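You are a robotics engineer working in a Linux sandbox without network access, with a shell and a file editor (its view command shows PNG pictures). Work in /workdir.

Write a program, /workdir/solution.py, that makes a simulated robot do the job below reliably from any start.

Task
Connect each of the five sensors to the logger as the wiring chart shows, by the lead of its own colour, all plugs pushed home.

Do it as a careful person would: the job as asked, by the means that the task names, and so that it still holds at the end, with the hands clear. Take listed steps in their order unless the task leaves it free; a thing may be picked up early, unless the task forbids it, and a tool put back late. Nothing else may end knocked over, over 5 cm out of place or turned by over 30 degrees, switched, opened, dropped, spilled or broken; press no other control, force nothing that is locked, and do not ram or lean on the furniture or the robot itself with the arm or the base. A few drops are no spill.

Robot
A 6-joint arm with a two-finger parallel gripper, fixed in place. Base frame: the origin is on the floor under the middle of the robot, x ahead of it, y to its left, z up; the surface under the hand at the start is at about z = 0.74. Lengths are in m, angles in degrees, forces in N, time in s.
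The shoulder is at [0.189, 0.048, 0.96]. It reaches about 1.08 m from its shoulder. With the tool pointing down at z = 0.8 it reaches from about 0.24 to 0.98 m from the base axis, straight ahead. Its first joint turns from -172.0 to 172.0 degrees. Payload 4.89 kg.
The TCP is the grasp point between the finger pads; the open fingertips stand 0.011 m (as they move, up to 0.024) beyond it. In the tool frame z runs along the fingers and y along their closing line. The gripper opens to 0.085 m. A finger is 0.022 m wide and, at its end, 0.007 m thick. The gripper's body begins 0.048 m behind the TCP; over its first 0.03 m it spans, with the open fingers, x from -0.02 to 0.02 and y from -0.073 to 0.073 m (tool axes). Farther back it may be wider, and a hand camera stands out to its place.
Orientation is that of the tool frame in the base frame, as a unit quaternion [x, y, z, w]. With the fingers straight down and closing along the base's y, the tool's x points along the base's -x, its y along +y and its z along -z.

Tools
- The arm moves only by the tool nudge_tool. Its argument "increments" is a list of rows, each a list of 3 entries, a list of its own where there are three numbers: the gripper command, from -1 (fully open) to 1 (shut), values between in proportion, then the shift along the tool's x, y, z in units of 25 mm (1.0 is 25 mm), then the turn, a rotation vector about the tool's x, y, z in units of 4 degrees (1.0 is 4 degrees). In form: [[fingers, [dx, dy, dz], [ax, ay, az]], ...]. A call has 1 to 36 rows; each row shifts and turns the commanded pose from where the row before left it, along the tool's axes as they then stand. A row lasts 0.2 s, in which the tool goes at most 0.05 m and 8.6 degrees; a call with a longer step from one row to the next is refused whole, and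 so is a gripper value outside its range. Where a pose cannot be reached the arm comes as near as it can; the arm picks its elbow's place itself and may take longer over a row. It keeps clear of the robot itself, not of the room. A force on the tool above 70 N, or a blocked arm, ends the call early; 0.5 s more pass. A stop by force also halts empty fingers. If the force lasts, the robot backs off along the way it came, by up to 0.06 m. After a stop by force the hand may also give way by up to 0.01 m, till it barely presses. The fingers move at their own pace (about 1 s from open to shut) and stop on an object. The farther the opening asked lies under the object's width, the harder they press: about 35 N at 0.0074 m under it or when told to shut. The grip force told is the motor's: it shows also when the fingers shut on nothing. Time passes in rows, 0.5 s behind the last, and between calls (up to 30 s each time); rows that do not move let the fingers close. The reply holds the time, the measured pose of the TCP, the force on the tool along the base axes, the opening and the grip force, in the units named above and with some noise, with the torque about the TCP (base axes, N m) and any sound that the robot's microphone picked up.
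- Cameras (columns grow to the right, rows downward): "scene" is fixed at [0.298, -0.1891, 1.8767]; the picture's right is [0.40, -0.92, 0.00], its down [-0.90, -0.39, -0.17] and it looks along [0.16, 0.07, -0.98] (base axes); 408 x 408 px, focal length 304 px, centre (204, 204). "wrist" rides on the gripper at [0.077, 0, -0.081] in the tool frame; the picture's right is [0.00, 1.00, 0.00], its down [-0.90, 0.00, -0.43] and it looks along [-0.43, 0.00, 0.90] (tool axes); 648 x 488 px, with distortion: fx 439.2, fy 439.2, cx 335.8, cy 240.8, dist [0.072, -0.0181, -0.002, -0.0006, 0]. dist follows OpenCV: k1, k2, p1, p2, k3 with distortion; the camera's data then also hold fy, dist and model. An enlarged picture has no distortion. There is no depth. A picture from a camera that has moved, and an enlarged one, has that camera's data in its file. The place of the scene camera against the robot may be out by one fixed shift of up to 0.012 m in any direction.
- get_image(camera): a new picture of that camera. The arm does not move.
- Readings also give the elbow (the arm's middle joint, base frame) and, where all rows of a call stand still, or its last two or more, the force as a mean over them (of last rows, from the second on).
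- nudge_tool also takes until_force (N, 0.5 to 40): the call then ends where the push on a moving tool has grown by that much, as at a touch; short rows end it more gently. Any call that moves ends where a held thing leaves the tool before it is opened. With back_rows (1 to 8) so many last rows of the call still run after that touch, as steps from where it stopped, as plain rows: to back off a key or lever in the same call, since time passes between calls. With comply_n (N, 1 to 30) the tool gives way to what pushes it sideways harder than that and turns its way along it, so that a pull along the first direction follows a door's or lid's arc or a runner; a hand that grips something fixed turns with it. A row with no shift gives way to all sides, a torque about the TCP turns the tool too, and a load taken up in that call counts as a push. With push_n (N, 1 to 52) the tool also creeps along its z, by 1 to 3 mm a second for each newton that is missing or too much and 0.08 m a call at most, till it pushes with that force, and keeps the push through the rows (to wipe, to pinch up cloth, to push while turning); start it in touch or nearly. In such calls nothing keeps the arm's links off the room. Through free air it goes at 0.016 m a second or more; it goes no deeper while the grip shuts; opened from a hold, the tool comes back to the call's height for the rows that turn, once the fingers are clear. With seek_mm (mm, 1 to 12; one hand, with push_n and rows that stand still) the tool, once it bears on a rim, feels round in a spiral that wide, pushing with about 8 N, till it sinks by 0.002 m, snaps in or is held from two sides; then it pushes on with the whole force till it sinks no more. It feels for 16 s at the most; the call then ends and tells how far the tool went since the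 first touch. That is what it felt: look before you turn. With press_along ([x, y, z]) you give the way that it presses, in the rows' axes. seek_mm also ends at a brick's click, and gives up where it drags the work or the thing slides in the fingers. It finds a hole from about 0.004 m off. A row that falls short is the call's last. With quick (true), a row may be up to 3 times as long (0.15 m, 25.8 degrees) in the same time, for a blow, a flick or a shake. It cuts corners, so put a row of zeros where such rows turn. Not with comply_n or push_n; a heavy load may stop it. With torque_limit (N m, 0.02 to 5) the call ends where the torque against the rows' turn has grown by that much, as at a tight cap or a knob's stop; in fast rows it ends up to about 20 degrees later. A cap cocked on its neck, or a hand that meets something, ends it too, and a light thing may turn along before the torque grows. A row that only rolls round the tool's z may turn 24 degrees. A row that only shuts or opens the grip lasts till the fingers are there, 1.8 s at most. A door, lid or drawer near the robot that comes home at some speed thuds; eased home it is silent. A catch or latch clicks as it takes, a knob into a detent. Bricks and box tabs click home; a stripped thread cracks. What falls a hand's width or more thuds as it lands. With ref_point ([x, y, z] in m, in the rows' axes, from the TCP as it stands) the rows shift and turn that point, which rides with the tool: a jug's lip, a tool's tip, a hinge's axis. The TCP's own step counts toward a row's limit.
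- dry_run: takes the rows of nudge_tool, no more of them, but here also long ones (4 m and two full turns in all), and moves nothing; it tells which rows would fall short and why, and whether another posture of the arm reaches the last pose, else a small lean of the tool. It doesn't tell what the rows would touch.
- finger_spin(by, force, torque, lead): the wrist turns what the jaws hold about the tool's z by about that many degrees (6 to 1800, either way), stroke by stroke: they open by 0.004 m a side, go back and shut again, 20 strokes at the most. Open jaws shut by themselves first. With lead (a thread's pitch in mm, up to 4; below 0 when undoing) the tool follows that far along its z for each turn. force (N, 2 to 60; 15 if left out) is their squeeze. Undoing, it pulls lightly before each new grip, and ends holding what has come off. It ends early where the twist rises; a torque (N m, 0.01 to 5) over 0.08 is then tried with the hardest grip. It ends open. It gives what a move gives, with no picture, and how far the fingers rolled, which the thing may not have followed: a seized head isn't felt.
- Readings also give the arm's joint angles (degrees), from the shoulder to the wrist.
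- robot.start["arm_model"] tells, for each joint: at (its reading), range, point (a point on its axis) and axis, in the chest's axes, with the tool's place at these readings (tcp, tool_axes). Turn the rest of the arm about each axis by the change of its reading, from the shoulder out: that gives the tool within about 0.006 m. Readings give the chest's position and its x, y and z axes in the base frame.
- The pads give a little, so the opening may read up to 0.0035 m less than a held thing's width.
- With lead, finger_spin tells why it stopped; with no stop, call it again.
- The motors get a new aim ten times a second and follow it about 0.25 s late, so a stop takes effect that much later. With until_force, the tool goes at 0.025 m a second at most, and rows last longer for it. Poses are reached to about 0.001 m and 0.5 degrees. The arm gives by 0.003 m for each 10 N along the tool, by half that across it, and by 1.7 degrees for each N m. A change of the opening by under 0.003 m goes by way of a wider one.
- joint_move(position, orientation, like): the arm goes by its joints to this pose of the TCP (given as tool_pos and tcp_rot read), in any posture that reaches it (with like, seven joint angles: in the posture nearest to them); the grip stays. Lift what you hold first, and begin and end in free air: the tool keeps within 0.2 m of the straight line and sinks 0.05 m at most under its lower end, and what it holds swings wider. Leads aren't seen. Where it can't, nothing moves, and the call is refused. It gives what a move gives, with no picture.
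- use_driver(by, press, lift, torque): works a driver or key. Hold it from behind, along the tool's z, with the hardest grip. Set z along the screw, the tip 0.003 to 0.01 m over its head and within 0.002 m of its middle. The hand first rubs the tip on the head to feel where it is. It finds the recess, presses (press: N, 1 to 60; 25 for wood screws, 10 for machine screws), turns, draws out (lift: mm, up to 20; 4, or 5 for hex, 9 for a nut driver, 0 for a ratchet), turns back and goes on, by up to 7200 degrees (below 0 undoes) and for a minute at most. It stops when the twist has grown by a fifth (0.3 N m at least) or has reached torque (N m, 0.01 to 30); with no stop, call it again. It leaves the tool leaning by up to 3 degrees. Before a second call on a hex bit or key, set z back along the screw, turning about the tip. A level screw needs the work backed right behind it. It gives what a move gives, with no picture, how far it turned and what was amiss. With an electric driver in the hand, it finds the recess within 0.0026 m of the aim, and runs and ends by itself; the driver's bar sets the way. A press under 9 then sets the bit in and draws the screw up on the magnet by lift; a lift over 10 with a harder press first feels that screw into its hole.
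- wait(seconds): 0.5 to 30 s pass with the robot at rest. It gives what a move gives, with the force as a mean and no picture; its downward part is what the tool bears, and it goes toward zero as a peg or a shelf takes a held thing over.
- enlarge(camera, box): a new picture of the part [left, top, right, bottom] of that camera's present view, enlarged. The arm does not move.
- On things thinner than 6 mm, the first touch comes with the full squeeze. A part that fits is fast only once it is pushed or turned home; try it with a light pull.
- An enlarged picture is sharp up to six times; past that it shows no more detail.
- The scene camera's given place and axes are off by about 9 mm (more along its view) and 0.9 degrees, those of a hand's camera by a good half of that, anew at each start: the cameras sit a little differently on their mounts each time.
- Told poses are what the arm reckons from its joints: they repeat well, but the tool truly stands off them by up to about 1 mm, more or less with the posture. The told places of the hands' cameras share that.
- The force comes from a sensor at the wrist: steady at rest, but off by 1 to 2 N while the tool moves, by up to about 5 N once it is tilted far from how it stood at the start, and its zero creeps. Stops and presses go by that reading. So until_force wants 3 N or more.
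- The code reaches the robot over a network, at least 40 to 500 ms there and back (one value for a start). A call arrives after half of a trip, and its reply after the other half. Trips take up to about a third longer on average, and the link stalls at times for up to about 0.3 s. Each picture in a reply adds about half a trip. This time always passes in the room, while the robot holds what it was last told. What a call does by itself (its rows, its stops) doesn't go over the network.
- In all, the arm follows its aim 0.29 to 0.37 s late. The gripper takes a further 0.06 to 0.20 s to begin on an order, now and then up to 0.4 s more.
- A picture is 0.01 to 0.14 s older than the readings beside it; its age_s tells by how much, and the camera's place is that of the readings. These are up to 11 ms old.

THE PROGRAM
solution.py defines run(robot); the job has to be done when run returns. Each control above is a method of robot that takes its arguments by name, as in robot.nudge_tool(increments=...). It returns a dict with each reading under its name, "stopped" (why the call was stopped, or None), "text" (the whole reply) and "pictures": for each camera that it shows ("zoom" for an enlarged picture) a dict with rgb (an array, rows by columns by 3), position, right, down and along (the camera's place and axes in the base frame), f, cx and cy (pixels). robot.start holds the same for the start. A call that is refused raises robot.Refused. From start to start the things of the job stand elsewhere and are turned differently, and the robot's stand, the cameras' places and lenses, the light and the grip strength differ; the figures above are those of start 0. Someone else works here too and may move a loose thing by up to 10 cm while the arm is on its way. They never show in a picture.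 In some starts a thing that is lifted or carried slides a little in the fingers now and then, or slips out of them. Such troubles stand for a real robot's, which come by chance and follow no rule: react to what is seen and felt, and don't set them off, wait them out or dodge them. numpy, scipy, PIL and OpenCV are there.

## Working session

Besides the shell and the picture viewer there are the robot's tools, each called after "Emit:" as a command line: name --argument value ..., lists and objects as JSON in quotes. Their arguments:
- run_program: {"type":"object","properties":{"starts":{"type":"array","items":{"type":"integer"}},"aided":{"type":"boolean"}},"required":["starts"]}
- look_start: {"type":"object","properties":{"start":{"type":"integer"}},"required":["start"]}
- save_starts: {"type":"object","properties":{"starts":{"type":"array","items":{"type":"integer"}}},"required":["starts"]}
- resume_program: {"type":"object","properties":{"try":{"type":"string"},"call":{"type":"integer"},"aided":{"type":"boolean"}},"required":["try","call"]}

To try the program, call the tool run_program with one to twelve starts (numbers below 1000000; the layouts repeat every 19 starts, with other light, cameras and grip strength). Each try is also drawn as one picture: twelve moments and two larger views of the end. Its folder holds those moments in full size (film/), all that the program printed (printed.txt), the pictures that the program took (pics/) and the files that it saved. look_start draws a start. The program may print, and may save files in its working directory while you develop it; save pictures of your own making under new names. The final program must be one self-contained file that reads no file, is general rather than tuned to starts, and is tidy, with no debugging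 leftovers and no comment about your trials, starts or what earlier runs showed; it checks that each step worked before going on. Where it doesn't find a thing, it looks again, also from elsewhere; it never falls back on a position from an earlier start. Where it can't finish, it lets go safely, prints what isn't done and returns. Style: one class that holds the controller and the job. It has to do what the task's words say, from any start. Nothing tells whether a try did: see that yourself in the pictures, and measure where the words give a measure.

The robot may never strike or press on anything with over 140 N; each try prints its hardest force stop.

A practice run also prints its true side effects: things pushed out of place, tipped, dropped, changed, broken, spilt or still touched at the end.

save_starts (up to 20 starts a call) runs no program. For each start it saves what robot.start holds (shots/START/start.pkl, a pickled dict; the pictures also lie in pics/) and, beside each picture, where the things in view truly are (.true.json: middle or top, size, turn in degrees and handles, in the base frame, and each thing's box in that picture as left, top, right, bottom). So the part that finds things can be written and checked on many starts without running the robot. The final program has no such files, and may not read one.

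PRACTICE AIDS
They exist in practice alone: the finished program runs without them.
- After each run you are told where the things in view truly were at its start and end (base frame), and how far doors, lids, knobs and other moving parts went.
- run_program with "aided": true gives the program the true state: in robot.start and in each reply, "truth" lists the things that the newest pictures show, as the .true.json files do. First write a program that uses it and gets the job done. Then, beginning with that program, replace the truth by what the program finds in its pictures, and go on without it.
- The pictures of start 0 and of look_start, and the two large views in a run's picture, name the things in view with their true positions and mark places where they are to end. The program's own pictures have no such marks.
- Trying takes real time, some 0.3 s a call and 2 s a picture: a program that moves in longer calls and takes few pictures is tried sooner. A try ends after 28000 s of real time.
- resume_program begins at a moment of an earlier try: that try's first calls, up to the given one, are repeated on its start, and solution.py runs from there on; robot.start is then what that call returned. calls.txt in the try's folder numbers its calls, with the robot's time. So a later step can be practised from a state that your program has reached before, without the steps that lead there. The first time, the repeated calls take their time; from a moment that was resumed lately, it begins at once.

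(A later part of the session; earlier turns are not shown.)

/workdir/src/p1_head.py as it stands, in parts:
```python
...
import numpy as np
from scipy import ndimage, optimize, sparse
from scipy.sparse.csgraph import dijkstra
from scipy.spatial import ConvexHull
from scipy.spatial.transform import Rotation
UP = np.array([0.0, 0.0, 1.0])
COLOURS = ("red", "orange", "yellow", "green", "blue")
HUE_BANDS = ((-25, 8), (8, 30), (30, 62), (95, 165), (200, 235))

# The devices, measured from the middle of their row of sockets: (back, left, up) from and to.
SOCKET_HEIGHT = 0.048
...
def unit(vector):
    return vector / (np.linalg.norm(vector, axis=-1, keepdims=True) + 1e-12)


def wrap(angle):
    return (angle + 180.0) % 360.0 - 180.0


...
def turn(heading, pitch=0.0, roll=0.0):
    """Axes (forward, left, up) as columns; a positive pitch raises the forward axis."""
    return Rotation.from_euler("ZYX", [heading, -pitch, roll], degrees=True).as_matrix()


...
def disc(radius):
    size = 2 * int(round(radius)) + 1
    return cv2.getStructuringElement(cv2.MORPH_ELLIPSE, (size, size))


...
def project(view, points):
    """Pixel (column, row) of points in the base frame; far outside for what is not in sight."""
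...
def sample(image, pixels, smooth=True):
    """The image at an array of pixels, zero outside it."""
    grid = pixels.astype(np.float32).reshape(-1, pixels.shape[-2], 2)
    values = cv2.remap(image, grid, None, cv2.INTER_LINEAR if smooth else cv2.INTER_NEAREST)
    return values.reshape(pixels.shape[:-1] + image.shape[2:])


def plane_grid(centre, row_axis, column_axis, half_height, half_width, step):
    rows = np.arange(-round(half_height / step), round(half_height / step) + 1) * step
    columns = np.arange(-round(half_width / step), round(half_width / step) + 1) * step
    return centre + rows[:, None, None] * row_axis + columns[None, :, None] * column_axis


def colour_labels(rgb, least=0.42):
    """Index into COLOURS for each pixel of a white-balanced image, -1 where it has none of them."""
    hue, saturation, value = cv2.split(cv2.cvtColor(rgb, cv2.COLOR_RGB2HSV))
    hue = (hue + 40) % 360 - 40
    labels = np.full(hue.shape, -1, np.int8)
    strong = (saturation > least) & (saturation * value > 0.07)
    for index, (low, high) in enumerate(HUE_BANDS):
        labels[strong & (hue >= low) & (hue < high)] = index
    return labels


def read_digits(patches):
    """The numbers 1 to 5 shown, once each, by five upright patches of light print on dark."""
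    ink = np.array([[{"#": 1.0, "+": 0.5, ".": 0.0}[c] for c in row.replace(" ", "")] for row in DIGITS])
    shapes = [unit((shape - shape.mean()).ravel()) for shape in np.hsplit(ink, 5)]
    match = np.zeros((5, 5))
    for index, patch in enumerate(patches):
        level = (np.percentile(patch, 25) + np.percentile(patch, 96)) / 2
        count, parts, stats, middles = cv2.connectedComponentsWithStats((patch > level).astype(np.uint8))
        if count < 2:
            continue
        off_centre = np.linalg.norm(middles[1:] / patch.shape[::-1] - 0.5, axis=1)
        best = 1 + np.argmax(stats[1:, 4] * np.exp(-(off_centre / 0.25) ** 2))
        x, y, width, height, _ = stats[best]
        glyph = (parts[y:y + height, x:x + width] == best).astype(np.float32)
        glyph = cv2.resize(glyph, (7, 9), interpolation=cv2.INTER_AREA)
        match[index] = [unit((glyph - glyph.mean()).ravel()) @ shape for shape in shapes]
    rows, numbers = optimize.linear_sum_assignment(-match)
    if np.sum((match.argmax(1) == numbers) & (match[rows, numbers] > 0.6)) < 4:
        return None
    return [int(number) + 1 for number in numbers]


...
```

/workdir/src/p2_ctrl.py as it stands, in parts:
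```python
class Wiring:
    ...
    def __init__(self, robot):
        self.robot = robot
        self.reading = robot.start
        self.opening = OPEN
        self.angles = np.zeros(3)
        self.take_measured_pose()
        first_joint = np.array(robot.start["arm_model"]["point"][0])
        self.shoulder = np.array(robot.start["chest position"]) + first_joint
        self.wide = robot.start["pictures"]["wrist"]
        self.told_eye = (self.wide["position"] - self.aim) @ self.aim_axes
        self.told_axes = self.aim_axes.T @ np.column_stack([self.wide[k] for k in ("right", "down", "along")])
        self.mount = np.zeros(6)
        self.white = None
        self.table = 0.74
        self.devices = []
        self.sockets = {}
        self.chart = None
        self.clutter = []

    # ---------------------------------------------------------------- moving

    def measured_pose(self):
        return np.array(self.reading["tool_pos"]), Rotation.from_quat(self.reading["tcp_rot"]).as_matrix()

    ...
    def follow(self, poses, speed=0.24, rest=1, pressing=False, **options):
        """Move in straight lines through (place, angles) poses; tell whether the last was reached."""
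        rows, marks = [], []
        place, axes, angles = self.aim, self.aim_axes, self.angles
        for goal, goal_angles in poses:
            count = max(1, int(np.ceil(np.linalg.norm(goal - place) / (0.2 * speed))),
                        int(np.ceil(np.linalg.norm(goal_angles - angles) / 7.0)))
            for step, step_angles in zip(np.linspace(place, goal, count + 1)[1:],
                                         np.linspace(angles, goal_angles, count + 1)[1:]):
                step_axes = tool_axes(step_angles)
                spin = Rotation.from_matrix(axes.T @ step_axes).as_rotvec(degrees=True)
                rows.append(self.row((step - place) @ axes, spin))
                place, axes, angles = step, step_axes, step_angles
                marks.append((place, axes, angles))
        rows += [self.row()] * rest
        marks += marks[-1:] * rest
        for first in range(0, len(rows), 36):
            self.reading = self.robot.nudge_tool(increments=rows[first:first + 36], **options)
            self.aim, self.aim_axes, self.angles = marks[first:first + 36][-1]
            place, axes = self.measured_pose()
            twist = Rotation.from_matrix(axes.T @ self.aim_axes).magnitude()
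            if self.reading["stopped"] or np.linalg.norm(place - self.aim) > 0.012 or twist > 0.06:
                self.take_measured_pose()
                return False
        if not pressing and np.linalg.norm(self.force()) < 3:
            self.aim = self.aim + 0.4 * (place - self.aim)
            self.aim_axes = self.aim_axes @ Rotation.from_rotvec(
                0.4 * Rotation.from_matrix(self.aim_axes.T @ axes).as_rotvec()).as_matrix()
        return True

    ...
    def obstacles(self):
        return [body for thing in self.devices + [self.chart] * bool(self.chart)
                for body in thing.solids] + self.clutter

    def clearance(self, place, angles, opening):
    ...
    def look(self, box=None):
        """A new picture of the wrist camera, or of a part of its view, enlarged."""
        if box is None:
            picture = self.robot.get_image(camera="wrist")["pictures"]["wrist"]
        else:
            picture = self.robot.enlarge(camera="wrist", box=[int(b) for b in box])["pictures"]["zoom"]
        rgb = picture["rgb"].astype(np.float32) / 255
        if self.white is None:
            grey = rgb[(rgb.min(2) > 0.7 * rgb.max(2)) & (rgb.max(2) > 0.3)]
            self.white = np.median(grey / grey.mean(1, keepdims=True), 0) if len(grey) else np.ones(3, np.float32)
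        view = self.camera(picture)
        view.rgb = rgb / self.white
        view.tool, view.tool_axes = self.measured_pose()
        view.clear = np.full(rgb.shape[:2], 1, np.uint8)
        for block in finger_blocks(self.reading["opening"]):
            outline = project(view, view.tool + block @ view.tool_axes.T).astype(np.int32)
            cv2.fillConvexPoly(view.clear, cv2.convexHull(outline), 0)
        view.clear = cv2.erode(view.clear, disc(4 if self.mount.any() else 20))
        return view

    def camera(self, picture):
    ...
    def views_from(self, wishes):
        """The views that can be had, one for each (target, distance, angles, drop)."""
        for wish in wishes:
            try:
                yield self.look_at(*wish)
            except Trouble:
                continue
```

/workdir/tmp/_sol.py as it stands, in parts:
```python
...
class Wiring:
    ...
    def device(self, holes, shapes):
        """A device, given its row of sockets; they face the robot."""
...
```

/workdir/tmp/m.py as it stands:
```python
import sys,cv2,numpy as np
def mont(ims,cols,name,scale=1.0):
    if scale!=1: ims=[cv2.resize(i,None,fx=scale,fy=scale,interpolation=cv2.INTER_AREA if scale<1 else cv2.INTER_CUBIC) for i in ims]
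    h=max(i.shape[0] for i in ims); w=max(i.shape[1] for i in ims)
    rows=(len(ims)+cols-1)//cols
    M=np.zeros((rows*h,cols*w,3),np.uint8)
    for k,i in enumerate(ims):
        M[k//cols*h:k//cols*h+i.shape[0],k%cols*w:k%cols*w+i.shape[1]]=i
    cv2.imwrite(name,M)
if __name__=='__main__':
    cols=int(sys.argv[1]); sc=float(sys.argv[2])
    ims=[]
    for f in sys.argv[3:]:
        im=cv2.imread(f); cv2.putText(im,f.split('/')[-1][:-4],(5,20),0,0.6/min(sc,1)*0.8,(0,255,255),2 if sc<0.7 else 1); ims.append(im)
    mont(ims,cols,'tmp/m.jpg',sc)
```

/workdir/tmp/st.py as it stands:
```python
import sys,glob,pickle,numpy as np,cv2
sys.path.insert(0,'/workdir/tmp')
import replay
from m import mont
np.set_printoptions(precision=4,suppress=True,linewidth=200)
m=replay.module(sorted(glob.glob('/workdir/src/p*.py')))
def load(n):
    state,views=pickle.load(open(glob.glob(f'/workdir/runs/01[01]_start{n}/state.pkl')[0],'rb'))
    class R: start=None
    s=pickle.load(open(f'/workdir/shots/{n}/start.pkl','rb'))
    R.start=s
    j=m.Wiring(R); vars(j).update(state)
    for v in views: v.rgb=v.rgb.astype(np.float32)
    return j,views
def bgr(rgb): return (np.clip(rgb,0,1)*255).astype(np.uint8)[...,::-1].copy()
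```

View /workdir/tmp/m.jpg

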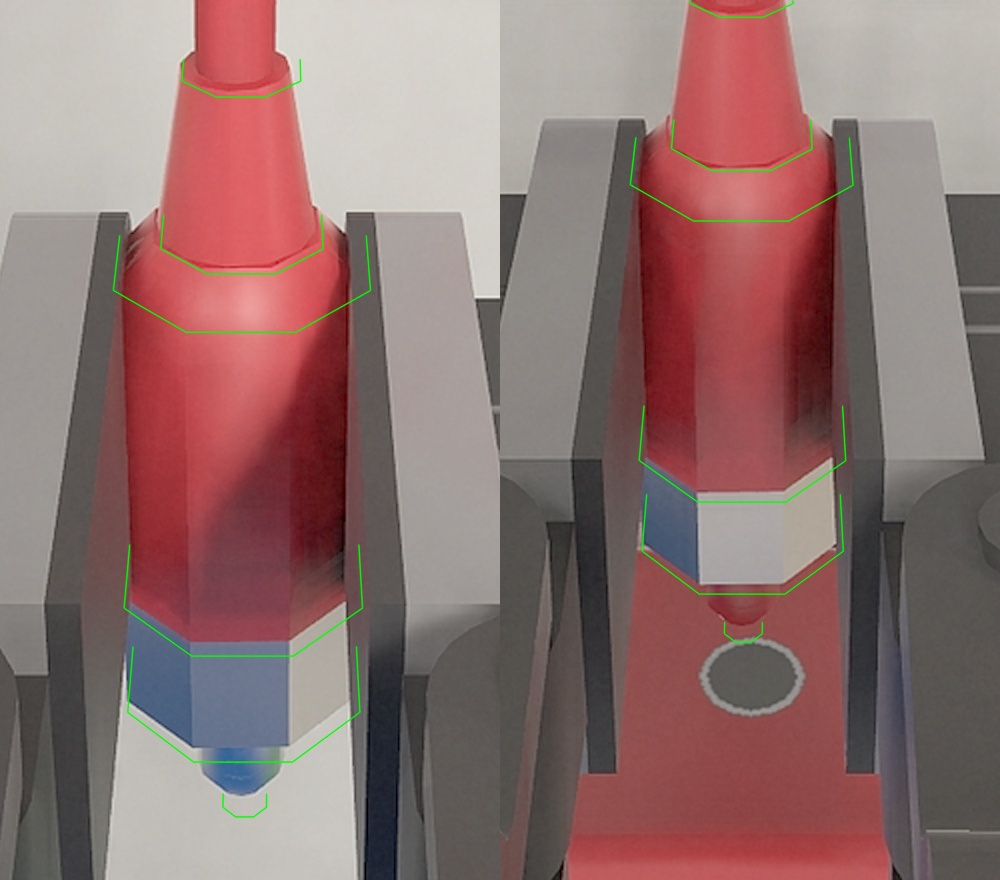

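```bash
cd /workdir && python3 - <<'E'
p='src/p1_head.py'; s=open(p).read()
s=s.replace("from scipy import ndimage, optimize, sparse\nfrom scipy.sparse.csgraph import dijkstra\n","from scipy import ndimage, optimize\n")
s=s.replace('''HUE_BANDS = ((-25, 8), (8, 30), (30, 62), (95, 165), (200, 235))
''','''HUE_BANDS = ((-40, 8), (8, 30), (30, 68), (90, 170), (195, 245))
UNSEEN, BARE, OTHER = -2, -1, 5
MAP_STEP = 0.0015

# The plug, along its axis from the middle of its coloured body, where it is held.
PLUG_RADIUS, PLUG_COLLAR, PLUG_TIP, PLUG_REAR, PIN_LENGTH = 0.007, 0.012, 0.03, -0.022, 0.01
PLUG_OUTLINE = np.array(  # place, radius and slope of the body, its shoulder, the boot and the cable
    [(place, 0.0068, 0) for place in (0.009, 0.005, 0.001, -0.003, -0.007)]
    + [(-0.01, 0.0068, slope) for slope in (0.3, 0.6, 1.0)]
    + [(place, 0.00674 + 0.17 * place, 0.17) for place in (-0.015, -0.017, -0.019, -0.021)]
    + [(-0.022, 0.003, 0.6), (-0.022, 0.003, 1.0), (-0.0245, 0.0021, 0), (-0.027, 0.0021, 0)])
''')
a=s.index('def colour_labels'); b=s.index('def read_digits')
s=s[:a]+'''def hue_and_strength(rgb):
    """Hue, and a saturation that fades where the picture is too dark to tell."""
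    hue, saturation, value = cv2.split(cv2.cvtColor(rgb, cv2.COLOR_RGB2HSV))
    return (hue + 60) % 360 - 60, saturation * np.minimum(value / 0.13, 1)


def colour_labels(rgb, least=0.42):
    """Index into COLOURS for each pixel of a white-balanced image, BARE where it has none of them."""
    hue, strength = hue_and_strength(rgb)
    labels = np.full(hue.shape, BARE, np.int8)
    for index, (low, high) in enumerate(HUE_BANDS):
        labels[(strength > least) & (hue >= low) & (hue < high)] = index
    return labels


def tint(rgb, colour):
    """How surely each pixel shows this colour, from 0 to 1."""
    hue, strength = hue_and_strength(cv2.GaussianBlur(rgb, (0, 0), 0.7))
    low, high = HUE_BANDS[COLOURS.index(colour)]
    return np.clip(np.minimum(hue - low, high - hue) / 6 + 0.5, 0, 1) * np.clip((strength - 0.2) / 0.4, 0, 1)


def direction(heading, pitch=0.0):
    heading, pitch = np.radians(np.broadcast_arrays(heading, pitch))
    return np.stack([np.cos(pitch) * np.cos(heading), np.cos(pitch) * np.sin(heading), np.sin(pitch)], -1)


def plug_outline(eye, poses):
    """Points on the outline of the coloured part of plugs at (x, y, z, heading, pitch), and its normals."""
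    middle, axis = poses[:, None, :3], direction(poses[:, 3], poses[:, 4])[:, None]
    sight = unit(eye - middle)
    side = unit(np.cross(axis, sight))
    near = np.cross(side, axis)
    slant = np.sum(sight * axis, -1, keepdims=True) / np.sum(sight * near, -1, keepdims=True)
    place, radius, slope = np.vstack([PLUG_OUTLINE] * 2).T[..., None]
    sine = np.clip(slope * slant, -0.85, 0.85)
    flank = np.repeat([1, -1], len(PLUG_OUTLINE))[:, None] * np.sqrt(1 - sine ** 2) * side + sine * near
    around = np.radians(np.linspace(35, 145, 12))[:, None]
    collar = PLUG_COLLAR * axis + 0.0067 * (np.cos(around) * side + np.sin(around) * near)
    return (middle + np.concatenate([place * axis + radius * flank, collar], 1),
            np.concatenate([unit(flank - slope * axis), np.broadcast_to(axis, collar.shape)], 1))


def plug_scores(view, tinted, poses, margin):
    """For each pose, how much more of the colour there is just inside the outline than just outside."""
    points, normals = plug_outline(view.eye, poses)
    inner, outer = project(view, points - margin * normals), project(view, points + margin * normals)
    seen = sample(view.open, inner, False) * sample(view.open, outer, False)
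    step = (sample(tinted, inner) - sample(tinted, outer)) * seen
    return step.sum(1) / np.maximum(seen.sum(1), 0.8 * seen.shape[1])


def fit_plug(view, tinted, guess, spread):
    """The plug that lies best on the picture; `spread` is its play (along, across, up, heading, pitch)."""
    random = np.random.default_rng(0)
    frame = np.eye(5)
    frame[:3, :3] = turn(guess[3]).T
    pixel = np.linalg.norm(guess[:3] - view.eye) / view.lens[0, 0]
    best, scatter = np.zeros(5), np.eye(5)
    for margin in np.geomspace(max(0.002, 2 * pixel), max(0.0004, 1.6 * pixel), 9):
        soft = cv2.GaussianBlur(tinted, (0, 0), 0.45 * margin / pixel)
        tries = random.multivariate_normal(best, scatter, 400)
        scores = plug_scores(view, soft, guess + tries * spread @ frame, margin) - 0.008 * np.sum(tries ** 2, 1)
        leaders = tries[np.argsort(scores)[-40:]]
        best, scatter = leaders.mean(0), 1.6 * np.cov(leaders.T) + 1e-4 * np.eye(5)
    pose = guess + best * spread @ frame
    score = plug_scores(view, tinted, pose[None], max(0.0012, 1.8 * pixel))[0]
    return SimpleNamespace(place=pose[:3], heading=wrap(pose[3]), pitch=pose[4], score=score)


'''+s[b:]
open(p,'w').write(s)

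p='src/p2_ctrl.py'; s=open(p).read()
s=s.replace('''        self.chart = None
        self.clutter = []
''','''        self.chart = None
        self.ports = {}
        self.seated = {}
        self.grid = self.map = None
        self.holding = False
        self.sounds = ""
''')
s=s.replace('''            self.aim, self.aim_axes, self.angles = marks[first:first + 36][-1]
''','''            self.sounds += str(self.reading.get("heard") or "")
            self.aim, self.aim_axes, self.angles = marks[first:first + 36][-1]
''')
s=s.replace('''np.linalg.norm(place - self.aim) > 0.012 or twist > 0.06:''','''np.linalg.norm(place - self.aim) > 0.012 * (1 + pressing) or twist > 0.06:''')
s=s.replace('''        return [body for thing in self.devices + [self.chart] * bool(self.chart)
                for body in thing.solids] + self.clutter
''','''        things = self.devices + [self.chart] * bool(self.chart)
        return [body for thing in things for body in thing.solids] + list(self.seated.values())
''')
s=s.replace('''        view.clear = cv2.erode(view.clear, disc(4 if self.mount.any() else 20))
''','''        view.clear = cv2.erode(view.clear, disc(4 if self.mount.any() else 20))
        view.open = np.ones_like(view.clear)
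''')
open(p,'w').write(s)
E
cat > src/p4_leads.py <<'E'

    # ---------------------------------------------------------------- finding the leads

    def spot(self, back, left, up=0.0):
        """A place given from the middle of the foot of the devices' fronts."""
        middle = np.mean([device.middle for device in self.devices], 0) - SOCKET_HEIGHT * UP
        return middle + np.stack(np.broadcast_arrays(back, left, up), -1) @ self.devices[0].axes.T

    def back_and_left(self, place):
        return ((place - self.spot(0, 0)) @ self.devices[0].axes).T[:2]

    def start_map(self):
        """A map of the table, to be filled with the colour that lies at each place."""
        self.grid = plane_grid(self.spot(0.08, 0, 0.003), [1, 0, 0], [0, 1, 0], 0.42, 0.75, MAP_STEP)
        self.map = np.full(self.grid.shape[:2], UNSEEN, np.int8)

    def on_map(self, layer, places):
        return sample(layer, (places - self.grid[0, 0])[..., 1::-1] / MAP_STEP, False)

    def enter(self, view):
        """Enter into the map what the view shows of the table."""
        view.open = view.clear.copy()
        for body in self.obstacles():
            points = np.linspace(body.points[:, None], body.points, 6).reshape(-1, 3)
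            points = points[(points - view.eye) @ view.axes[:, 2] > 0.01]
            if len(points) > 2:
                cv2.fillConvexPoly(view.open, cv2.convexHull(project(view, points).astype(np.int32)), 0)
        view.open = cv2.erode(view.open, disc(2))
        pixels = project(view, self.grid)
        view.seen = (sample(view.open, pixels, False) > 0) & (unit(view.eye - self.grid)[..., 2] > 0.66)
        labels = sample(colour_labels(view.rgb, 0.34), pixels, False)
        broad = ndimage.distance_transform_edt(labels != BARE) > 0.017 / MAP_STEP
        if broad.any():
            labels[(ndimage.distance_transform_edt(~broad) < 0.025 / MAP_STEP) & (labels != BARE)] = OTHER
        self.map[view.seen] = labels[view.seen]
        return view

    def loose_plugs(self, view, colour):
        """The plugs of this colour that the view shows lying on the table."""
        tinted = tint(view.rgb, colour)
        thickness = ndimage.distance_transform_edt(view.seen & (self.map == COLOURS.index(colour))) * MAP_STEP
        headings, slides = np.reshape(np.meshgrid(np.arange(-180, 180, 10), np.arange(-0.012, 0.013, 0.003)), (2, -1))
        plugs = []
        for _ in range(10):
            if thickness.max() < 0.0052:
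                break
            lump = self.grid[np.unravel_index(cv2.GaussianBlur(thickness, (0, 0), 1).argmax(), thickness.shape)]
            thickness[np.linalg.norm(self.grid - lump, axis=-1) < 0.013] = 0
            sight = lump - view.eye
            place = view.eye + sight * (self.table + PLUG_RADIUS - view.eye[2]) / sight[2]
            poses = np.column_stack([place + slides[:, None] * direction(headings), headings, 0 * headings])
            scores = plug_scores(view, tinted, poses, 0.0025)
            if scores.max() > 0.25:
                plugs.append(fit_plug(view, tinted, poses[scores.argmax()], [0.004, 0.003, 0.0012, 10, 3]))
        plugs.sort(key=lambda plug: -plug.score)
        return [plug for index, plug in enumerate(plugs) if plug.score > 0.45
                and all(np.linalg.norm(plug.place - better.place) > 0.012 for better in plugs[:index])]

    def table_views(self, spots):
        """Views of the table around (back, left) spots, entered into the map."""
        angles = (self.devices[0].heading, 0, 0)
        return map(self.enter, self.views_from((self.spot(*spot), 0.42, angles, -10) for spot in spots))

    def search(self, colour, near):
        """Look over the table, first around `near`, and give the loose plugs of this colour, view by view."""
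        spots = [(back, left) for back in (-0.08, 0.1, 0.26) for left in (-0.5, -0.27, 0.0, 0.3)]
        spots.sort(key=lambda spot: np.linalg.norm(self.spot(*spot) - near))
        back, left = self.back_and_left(near)
        for view in self.table_views([(np.clip(back, -0.08, 0.2), np.clip(left, -0.5, 0.4))] + spots):
            plugs = self.loose_plugs(view, colour)
            if plugs:
                return plugs
        return []

    def cells(self, colour):
        """The places on the map that show the lead of this colour, without stray specks."""
        _, parts, stats, _ = cv2.connectedComponentsWithStats((self.map == COLOURS.index(colour)).astype(np.uint8))
        return (parts > 0) & (stats[parts, 4] > 25)

    def order_of_leads(self):
        """The colours in the order in which to take them: a lead that lies on top of another comes first."""
        for _ in self.table_views([(0.12, 0.34), (-0.06, 0.3), (-0.06, -0.3), (0.1, -0.4), (0.24, -0.36)]):
            pass
        masks = {colour: self.cells(colour).astype(np.uint8) for colour in COLOURS}
        cut = {colour: cv2.morphologyEx(mask, cv2.MORPH_CLOSE, disc(0.008 / MAP_STEP)) for colour, mask in masks.items()}
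        distance = np.linalg.norm((self.grid - self.spot(-0.03, 0)) * [2, 1, 0], axis=-1)
        order = []
        while len(order) < len(COLOURS):
            rest = [colour for colour in COLOURS if colour not in order]
            order.append(min(rest, key=lambda colour: (
                sum(np.sum(cut[colour] & masks[other]) // 4 for other in rest if other != colour),
                distance[masks[colour] > 0].min(initial=1.0))))
        return order
E
cat > tmp/t6.py <<'E'
from st import *
import time
ims=[];E=[]
for n in map(int,sys.argv[1:]):
    j,views=load(n); j.seated={}; j.start_map()
    line=[]
    for v in views:
        t=time.time(); j.enter(v); t1=time.time()-t
        T=v.truth['things'] if isinstance(v.truth,dict) else v.truth
        for c in m.COLOURS:
            tr=[t for t in T if t['name']==c+' plug']
            P=j.loose_plugs(v,c)
            for p in P:
                d=[(np.linalg.norm((np.array(t['centre'])-0.004*m.direction(t['yaw']+90)-p.place)[:2]),m.wrap(p.heading-t['yaw']-90)) for t in tr]
                e=min(d) if d else (1,0)
                if e[0]>0.006 or abs(e[1])>12: print(n,v.index,c,'BAD',p.place,round(p.heading),round(p.score,2),np.round(e,3))
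                else: E.append((*e,p.score))
            for t in tr:
                cc=np.array(t['centre'])
                if j.on_map(v.seen.astype(np.uint8),(cc+np.array([-0.026,0,0.01])[:,None]*m.direction(t['yaw']+90))[None]).all() and not any(np.linalg.norm(p.place-cc)<0.01 for p in P): print(n,v.index,c,'MISS',cc)
    j.table_views=lambda s:[]
    print(n,j.order_of_leads(),round(t1,2))
    pal=np.array([(0,0,0),(120,120,120),(0,0,255),(0,140,255),(0,255,255),(0,200,0),(255,80,0),(255,255,255)],np.uint8)
    ims.append(pal[j.map[::-1,::-1]+2])
E=np.array(E); print(len(E),np.abs(E).mean(0),np.abs(E).max(0),np.percentile(E[:,2],[0,2,10,50]))
mont(ims[:9],3,'m.jpg',0.52)
E
cd tmp && time python3 t6.py 1 2 3 4 7 9 12 16 18 0 5 6 8 10 11 13 14 15 17
```

```text
1 13 orange BAD [ 0.672  -0.9047  0.7478] 80 0.47 [ 0.347 81.589]
1 ['orange', 'red', 'yellow', 'green', 'blue'] 0.1
2 10 orange BAD [0.8713 0.457  0.7467] -78 0.52 [  0.888 -79.279]
2 11 orange BAD [0.7962 0.4531 0.7468] -103 0.51 [   0.884 -104.4  ]
2 13 orange BAD [ 0.8193 -0.754   0.7468] 103 0.5 [  0.28  107.461]
2 ['red', 'orange', 'yellow', 'blue', 'green'] 0.09
3 11 orange BAD [0.749  0.4083 0.7486] -74 0.52 [   0.817 -103.05 ]
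3 13 orange BAD [ 0.7748 -0.801   0.749 ] 105 0.53 [ 0.357 76.156]
3 ['red', 'blue', 'green', 'yellow', 'orange'] 0.11
4 11 orange BAD [0.6434 0.3072 0.7489] -101 0.47 [   0.882 -128.739]
4 13 orange BAD [ 0.678  -0.8996  0.749 ] 104 0.53 [ 0.277 80.758]
4 13 orange BAD [ 0.6792 -0.9377  0.7482] -103 0.5 [   0.315 -125.517]
4 ['red', 'blue', 'green', 'yellow', 'orange'] 0.08
7 10 orange BAD [0.7213 0.4098 0.7476] -77 0.51 [  0.734 -81.552]
7 11 orange BAD [0.6478 0.4073 0.748 ] -105 0.55 [   0.73  -110.419]
7 12 orange BAD [ 0.6843 -0.3566  0.7476] 46 0.54 [ 0.017 39.997]
7 12 orange BAD [ 0.6792 -0.3258  0.7474] 93 0.45 [ 0.011 87.583]
7 ['red', 'blue', 'green', 'orange', 'yellow'] 0.08
9 ['red', 'blue', 'green', 'orange', 'yellow'] 0.09
12 13 orange BAD [ 0.7793 -0.802   0.7491] 103 0.49 [  0.313 123.165]
12 ['red', 'blue', 'green', 'orange', 'yellow'] 0.1
16 10 orange BAD [0.7721 0.5099 0.7468] -75 0.51 [  0.865 -80.605]
16 10 yellow MISS [0.819 0.386 0.747]
16 10 yellow MISS [0.834 0.345 0.747]
16 11 orange BAD [0.6991 0.5062 0.7471] -104 0.49 [   0.859 -109.57 ]
16 13 orange BAD [ 0.7704 -0.7042  0.7472] 101 0.52 [ 0.313 95.058]
16 14 orange BAD [ 0.826  -0.7039  0.747 ] 91 0.53 [ 0.328 85.34 ]
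16 ['blue', 'green', 'yellow', 'orange', 'red'] 0.11
18 10 orange BAD [0.6695 0.3587 0.747 ] -79 0.51 [  0.769 -40.52 ]
18 11 orange BAD [ 0.6083 -0.2399  0.7465] -118 0.66 [  0.172 -80.461]
18 13 orange BAD [ 0.6676 -0.8543  0.7472] 100 0.51 [  0.415 138.173]
18 14 orange BAD [ 0.7245 -0.8535  0.7471] 96 0.56 [  0.426 134.363]
18 ['red', 'orange', 'yellow', 'blue', 'green'] 0.12
0 10 orange BAD [0.724  0.4576 0.7471] -102 0.51 [  0.858 -85.015]
0 11 orange BAD [0.6528 0.4551 0.7471] -99 0.49 [  0.844 -81.951]
0 13 orange BAD [ 0.7238 -0.7527  0.7473] 75 0.45 [ 0.392 84.34 ]
0 ['red', 'blue', 'green', 'yellow', 'orange'] 0.09
5 10 orange BAD [0.7164 0.3575 0.748 ] -101 0.53 [   0.876 -110.594]
5 12 green MISS [ 0.772 -0.709  0.747]
5 13 orange BAD [ 0.7196 -0.856   0.7481] 103 0.48 [ 0.297 92.654]
5 ['yellow', 'red', 'orange', 'blue', 'green'] 0.14
6 ['red', 'green', 'blue', 'orange', 'yellow'] 0.11
8 10 orange BAD [0.7208 0.4073 0.7471] -77 0.51 [   0.856 -104.061]
8 10 yellow MISS [0.772 0.225 0.747]
8 10 yellow MISS [0.778 0.182 0.747]
8 11 orange BAD [0.6482 0.4028 0.7474] -101 0.48 [   0.847 -128.439]
8 13 orange BAD [ 0.7163 -0.8054  0.7471] 101 0.51 [ 0.329 73.547]
8 ['red', 'green', 'blue', 'orange', 'yellow'] 0.09
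10 10 orange BAD [0.8196 0.4589 0.7471] -77 0.51 [  0.862 -88.411]
10 11 orange BAD [0.7462 0.4553 0.747 ] -105 0.53 [   0.855 -115.774]
10 ['red', 'green', 'blue', 'orange', 'yellow'] 0.09
11 11 orange BAD [0.6487 0.455  0.746 ] -98 0.49 [  0.847 -89.606]
11 13 orange BAD [ 0.7158 -0.7573  0.7459] 103 0.53 [  0.339 111.153]
11 ['blue', 'red', 'green', 'orange', 'yellow'] 0.09
13 10 orange BAD [0.6708 0.509  0.7481] -77 0.53 [  0.839 -95.928]
13 11 orange BAD [0.5967 0.5056 0.7481] -102 0.51 [   0.833 -120.599]
13 12 orange BAD [ 0.6032 -0.7014  0.7478] 111 0.53 [ 0.332 91.992]
13 13 orange BAD [ 0.6766 -0.7048  0.7481] 102 0.49 [ 0.341 82.563]
13 ['red', 'blue', 'green', 'yellow', 'orange'] 0.08
14 13 orange BAD [ 0.6687 -0.8053  0.7473] 101 0.55 [ 0.361 67.317]
14 14 orange BAD [ 0.725  -0.8052  0.7473] 94 0.56 [ 0.363 59.833]
14 ['red', 'blue', 'green', 'orange', 'yellow'] 0.08
15 13 orange BAD [ 0.6697 -0.7563  0.7471] 75 0.49 [ 0.367 88.32 ]
15 ['red', 'blue', 'green', 'orange', 'yellow'] 0.09
17 10 orange BAD [0.7237 0.4068 0.7468] -80 0.52 [  0.86  -41.671]
17 11 orange BAD [0.6484 0.4036 0.7466] -74 0.48 [  0.849 -36.189]
17 13 orange BAD [ 0.7189 -0.8078  0.7469] 101 0.47 [  0.357 135.428]
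17 14 orange BAD [ 0.7756 -0.8053  0.7467] 98 0.48 [  0.381 131.623]
17 ['blue', 'red', 'green', 'orange', 'yellow'] 0.13
447 [0.0016 0.6808 0.9321] [ 0.0053 10.8769  0.9972] [0.5055 0.7729 0.8692 0.9444]
real	1m29.926s
user	1m23.582s
sys	0m5.399s
```

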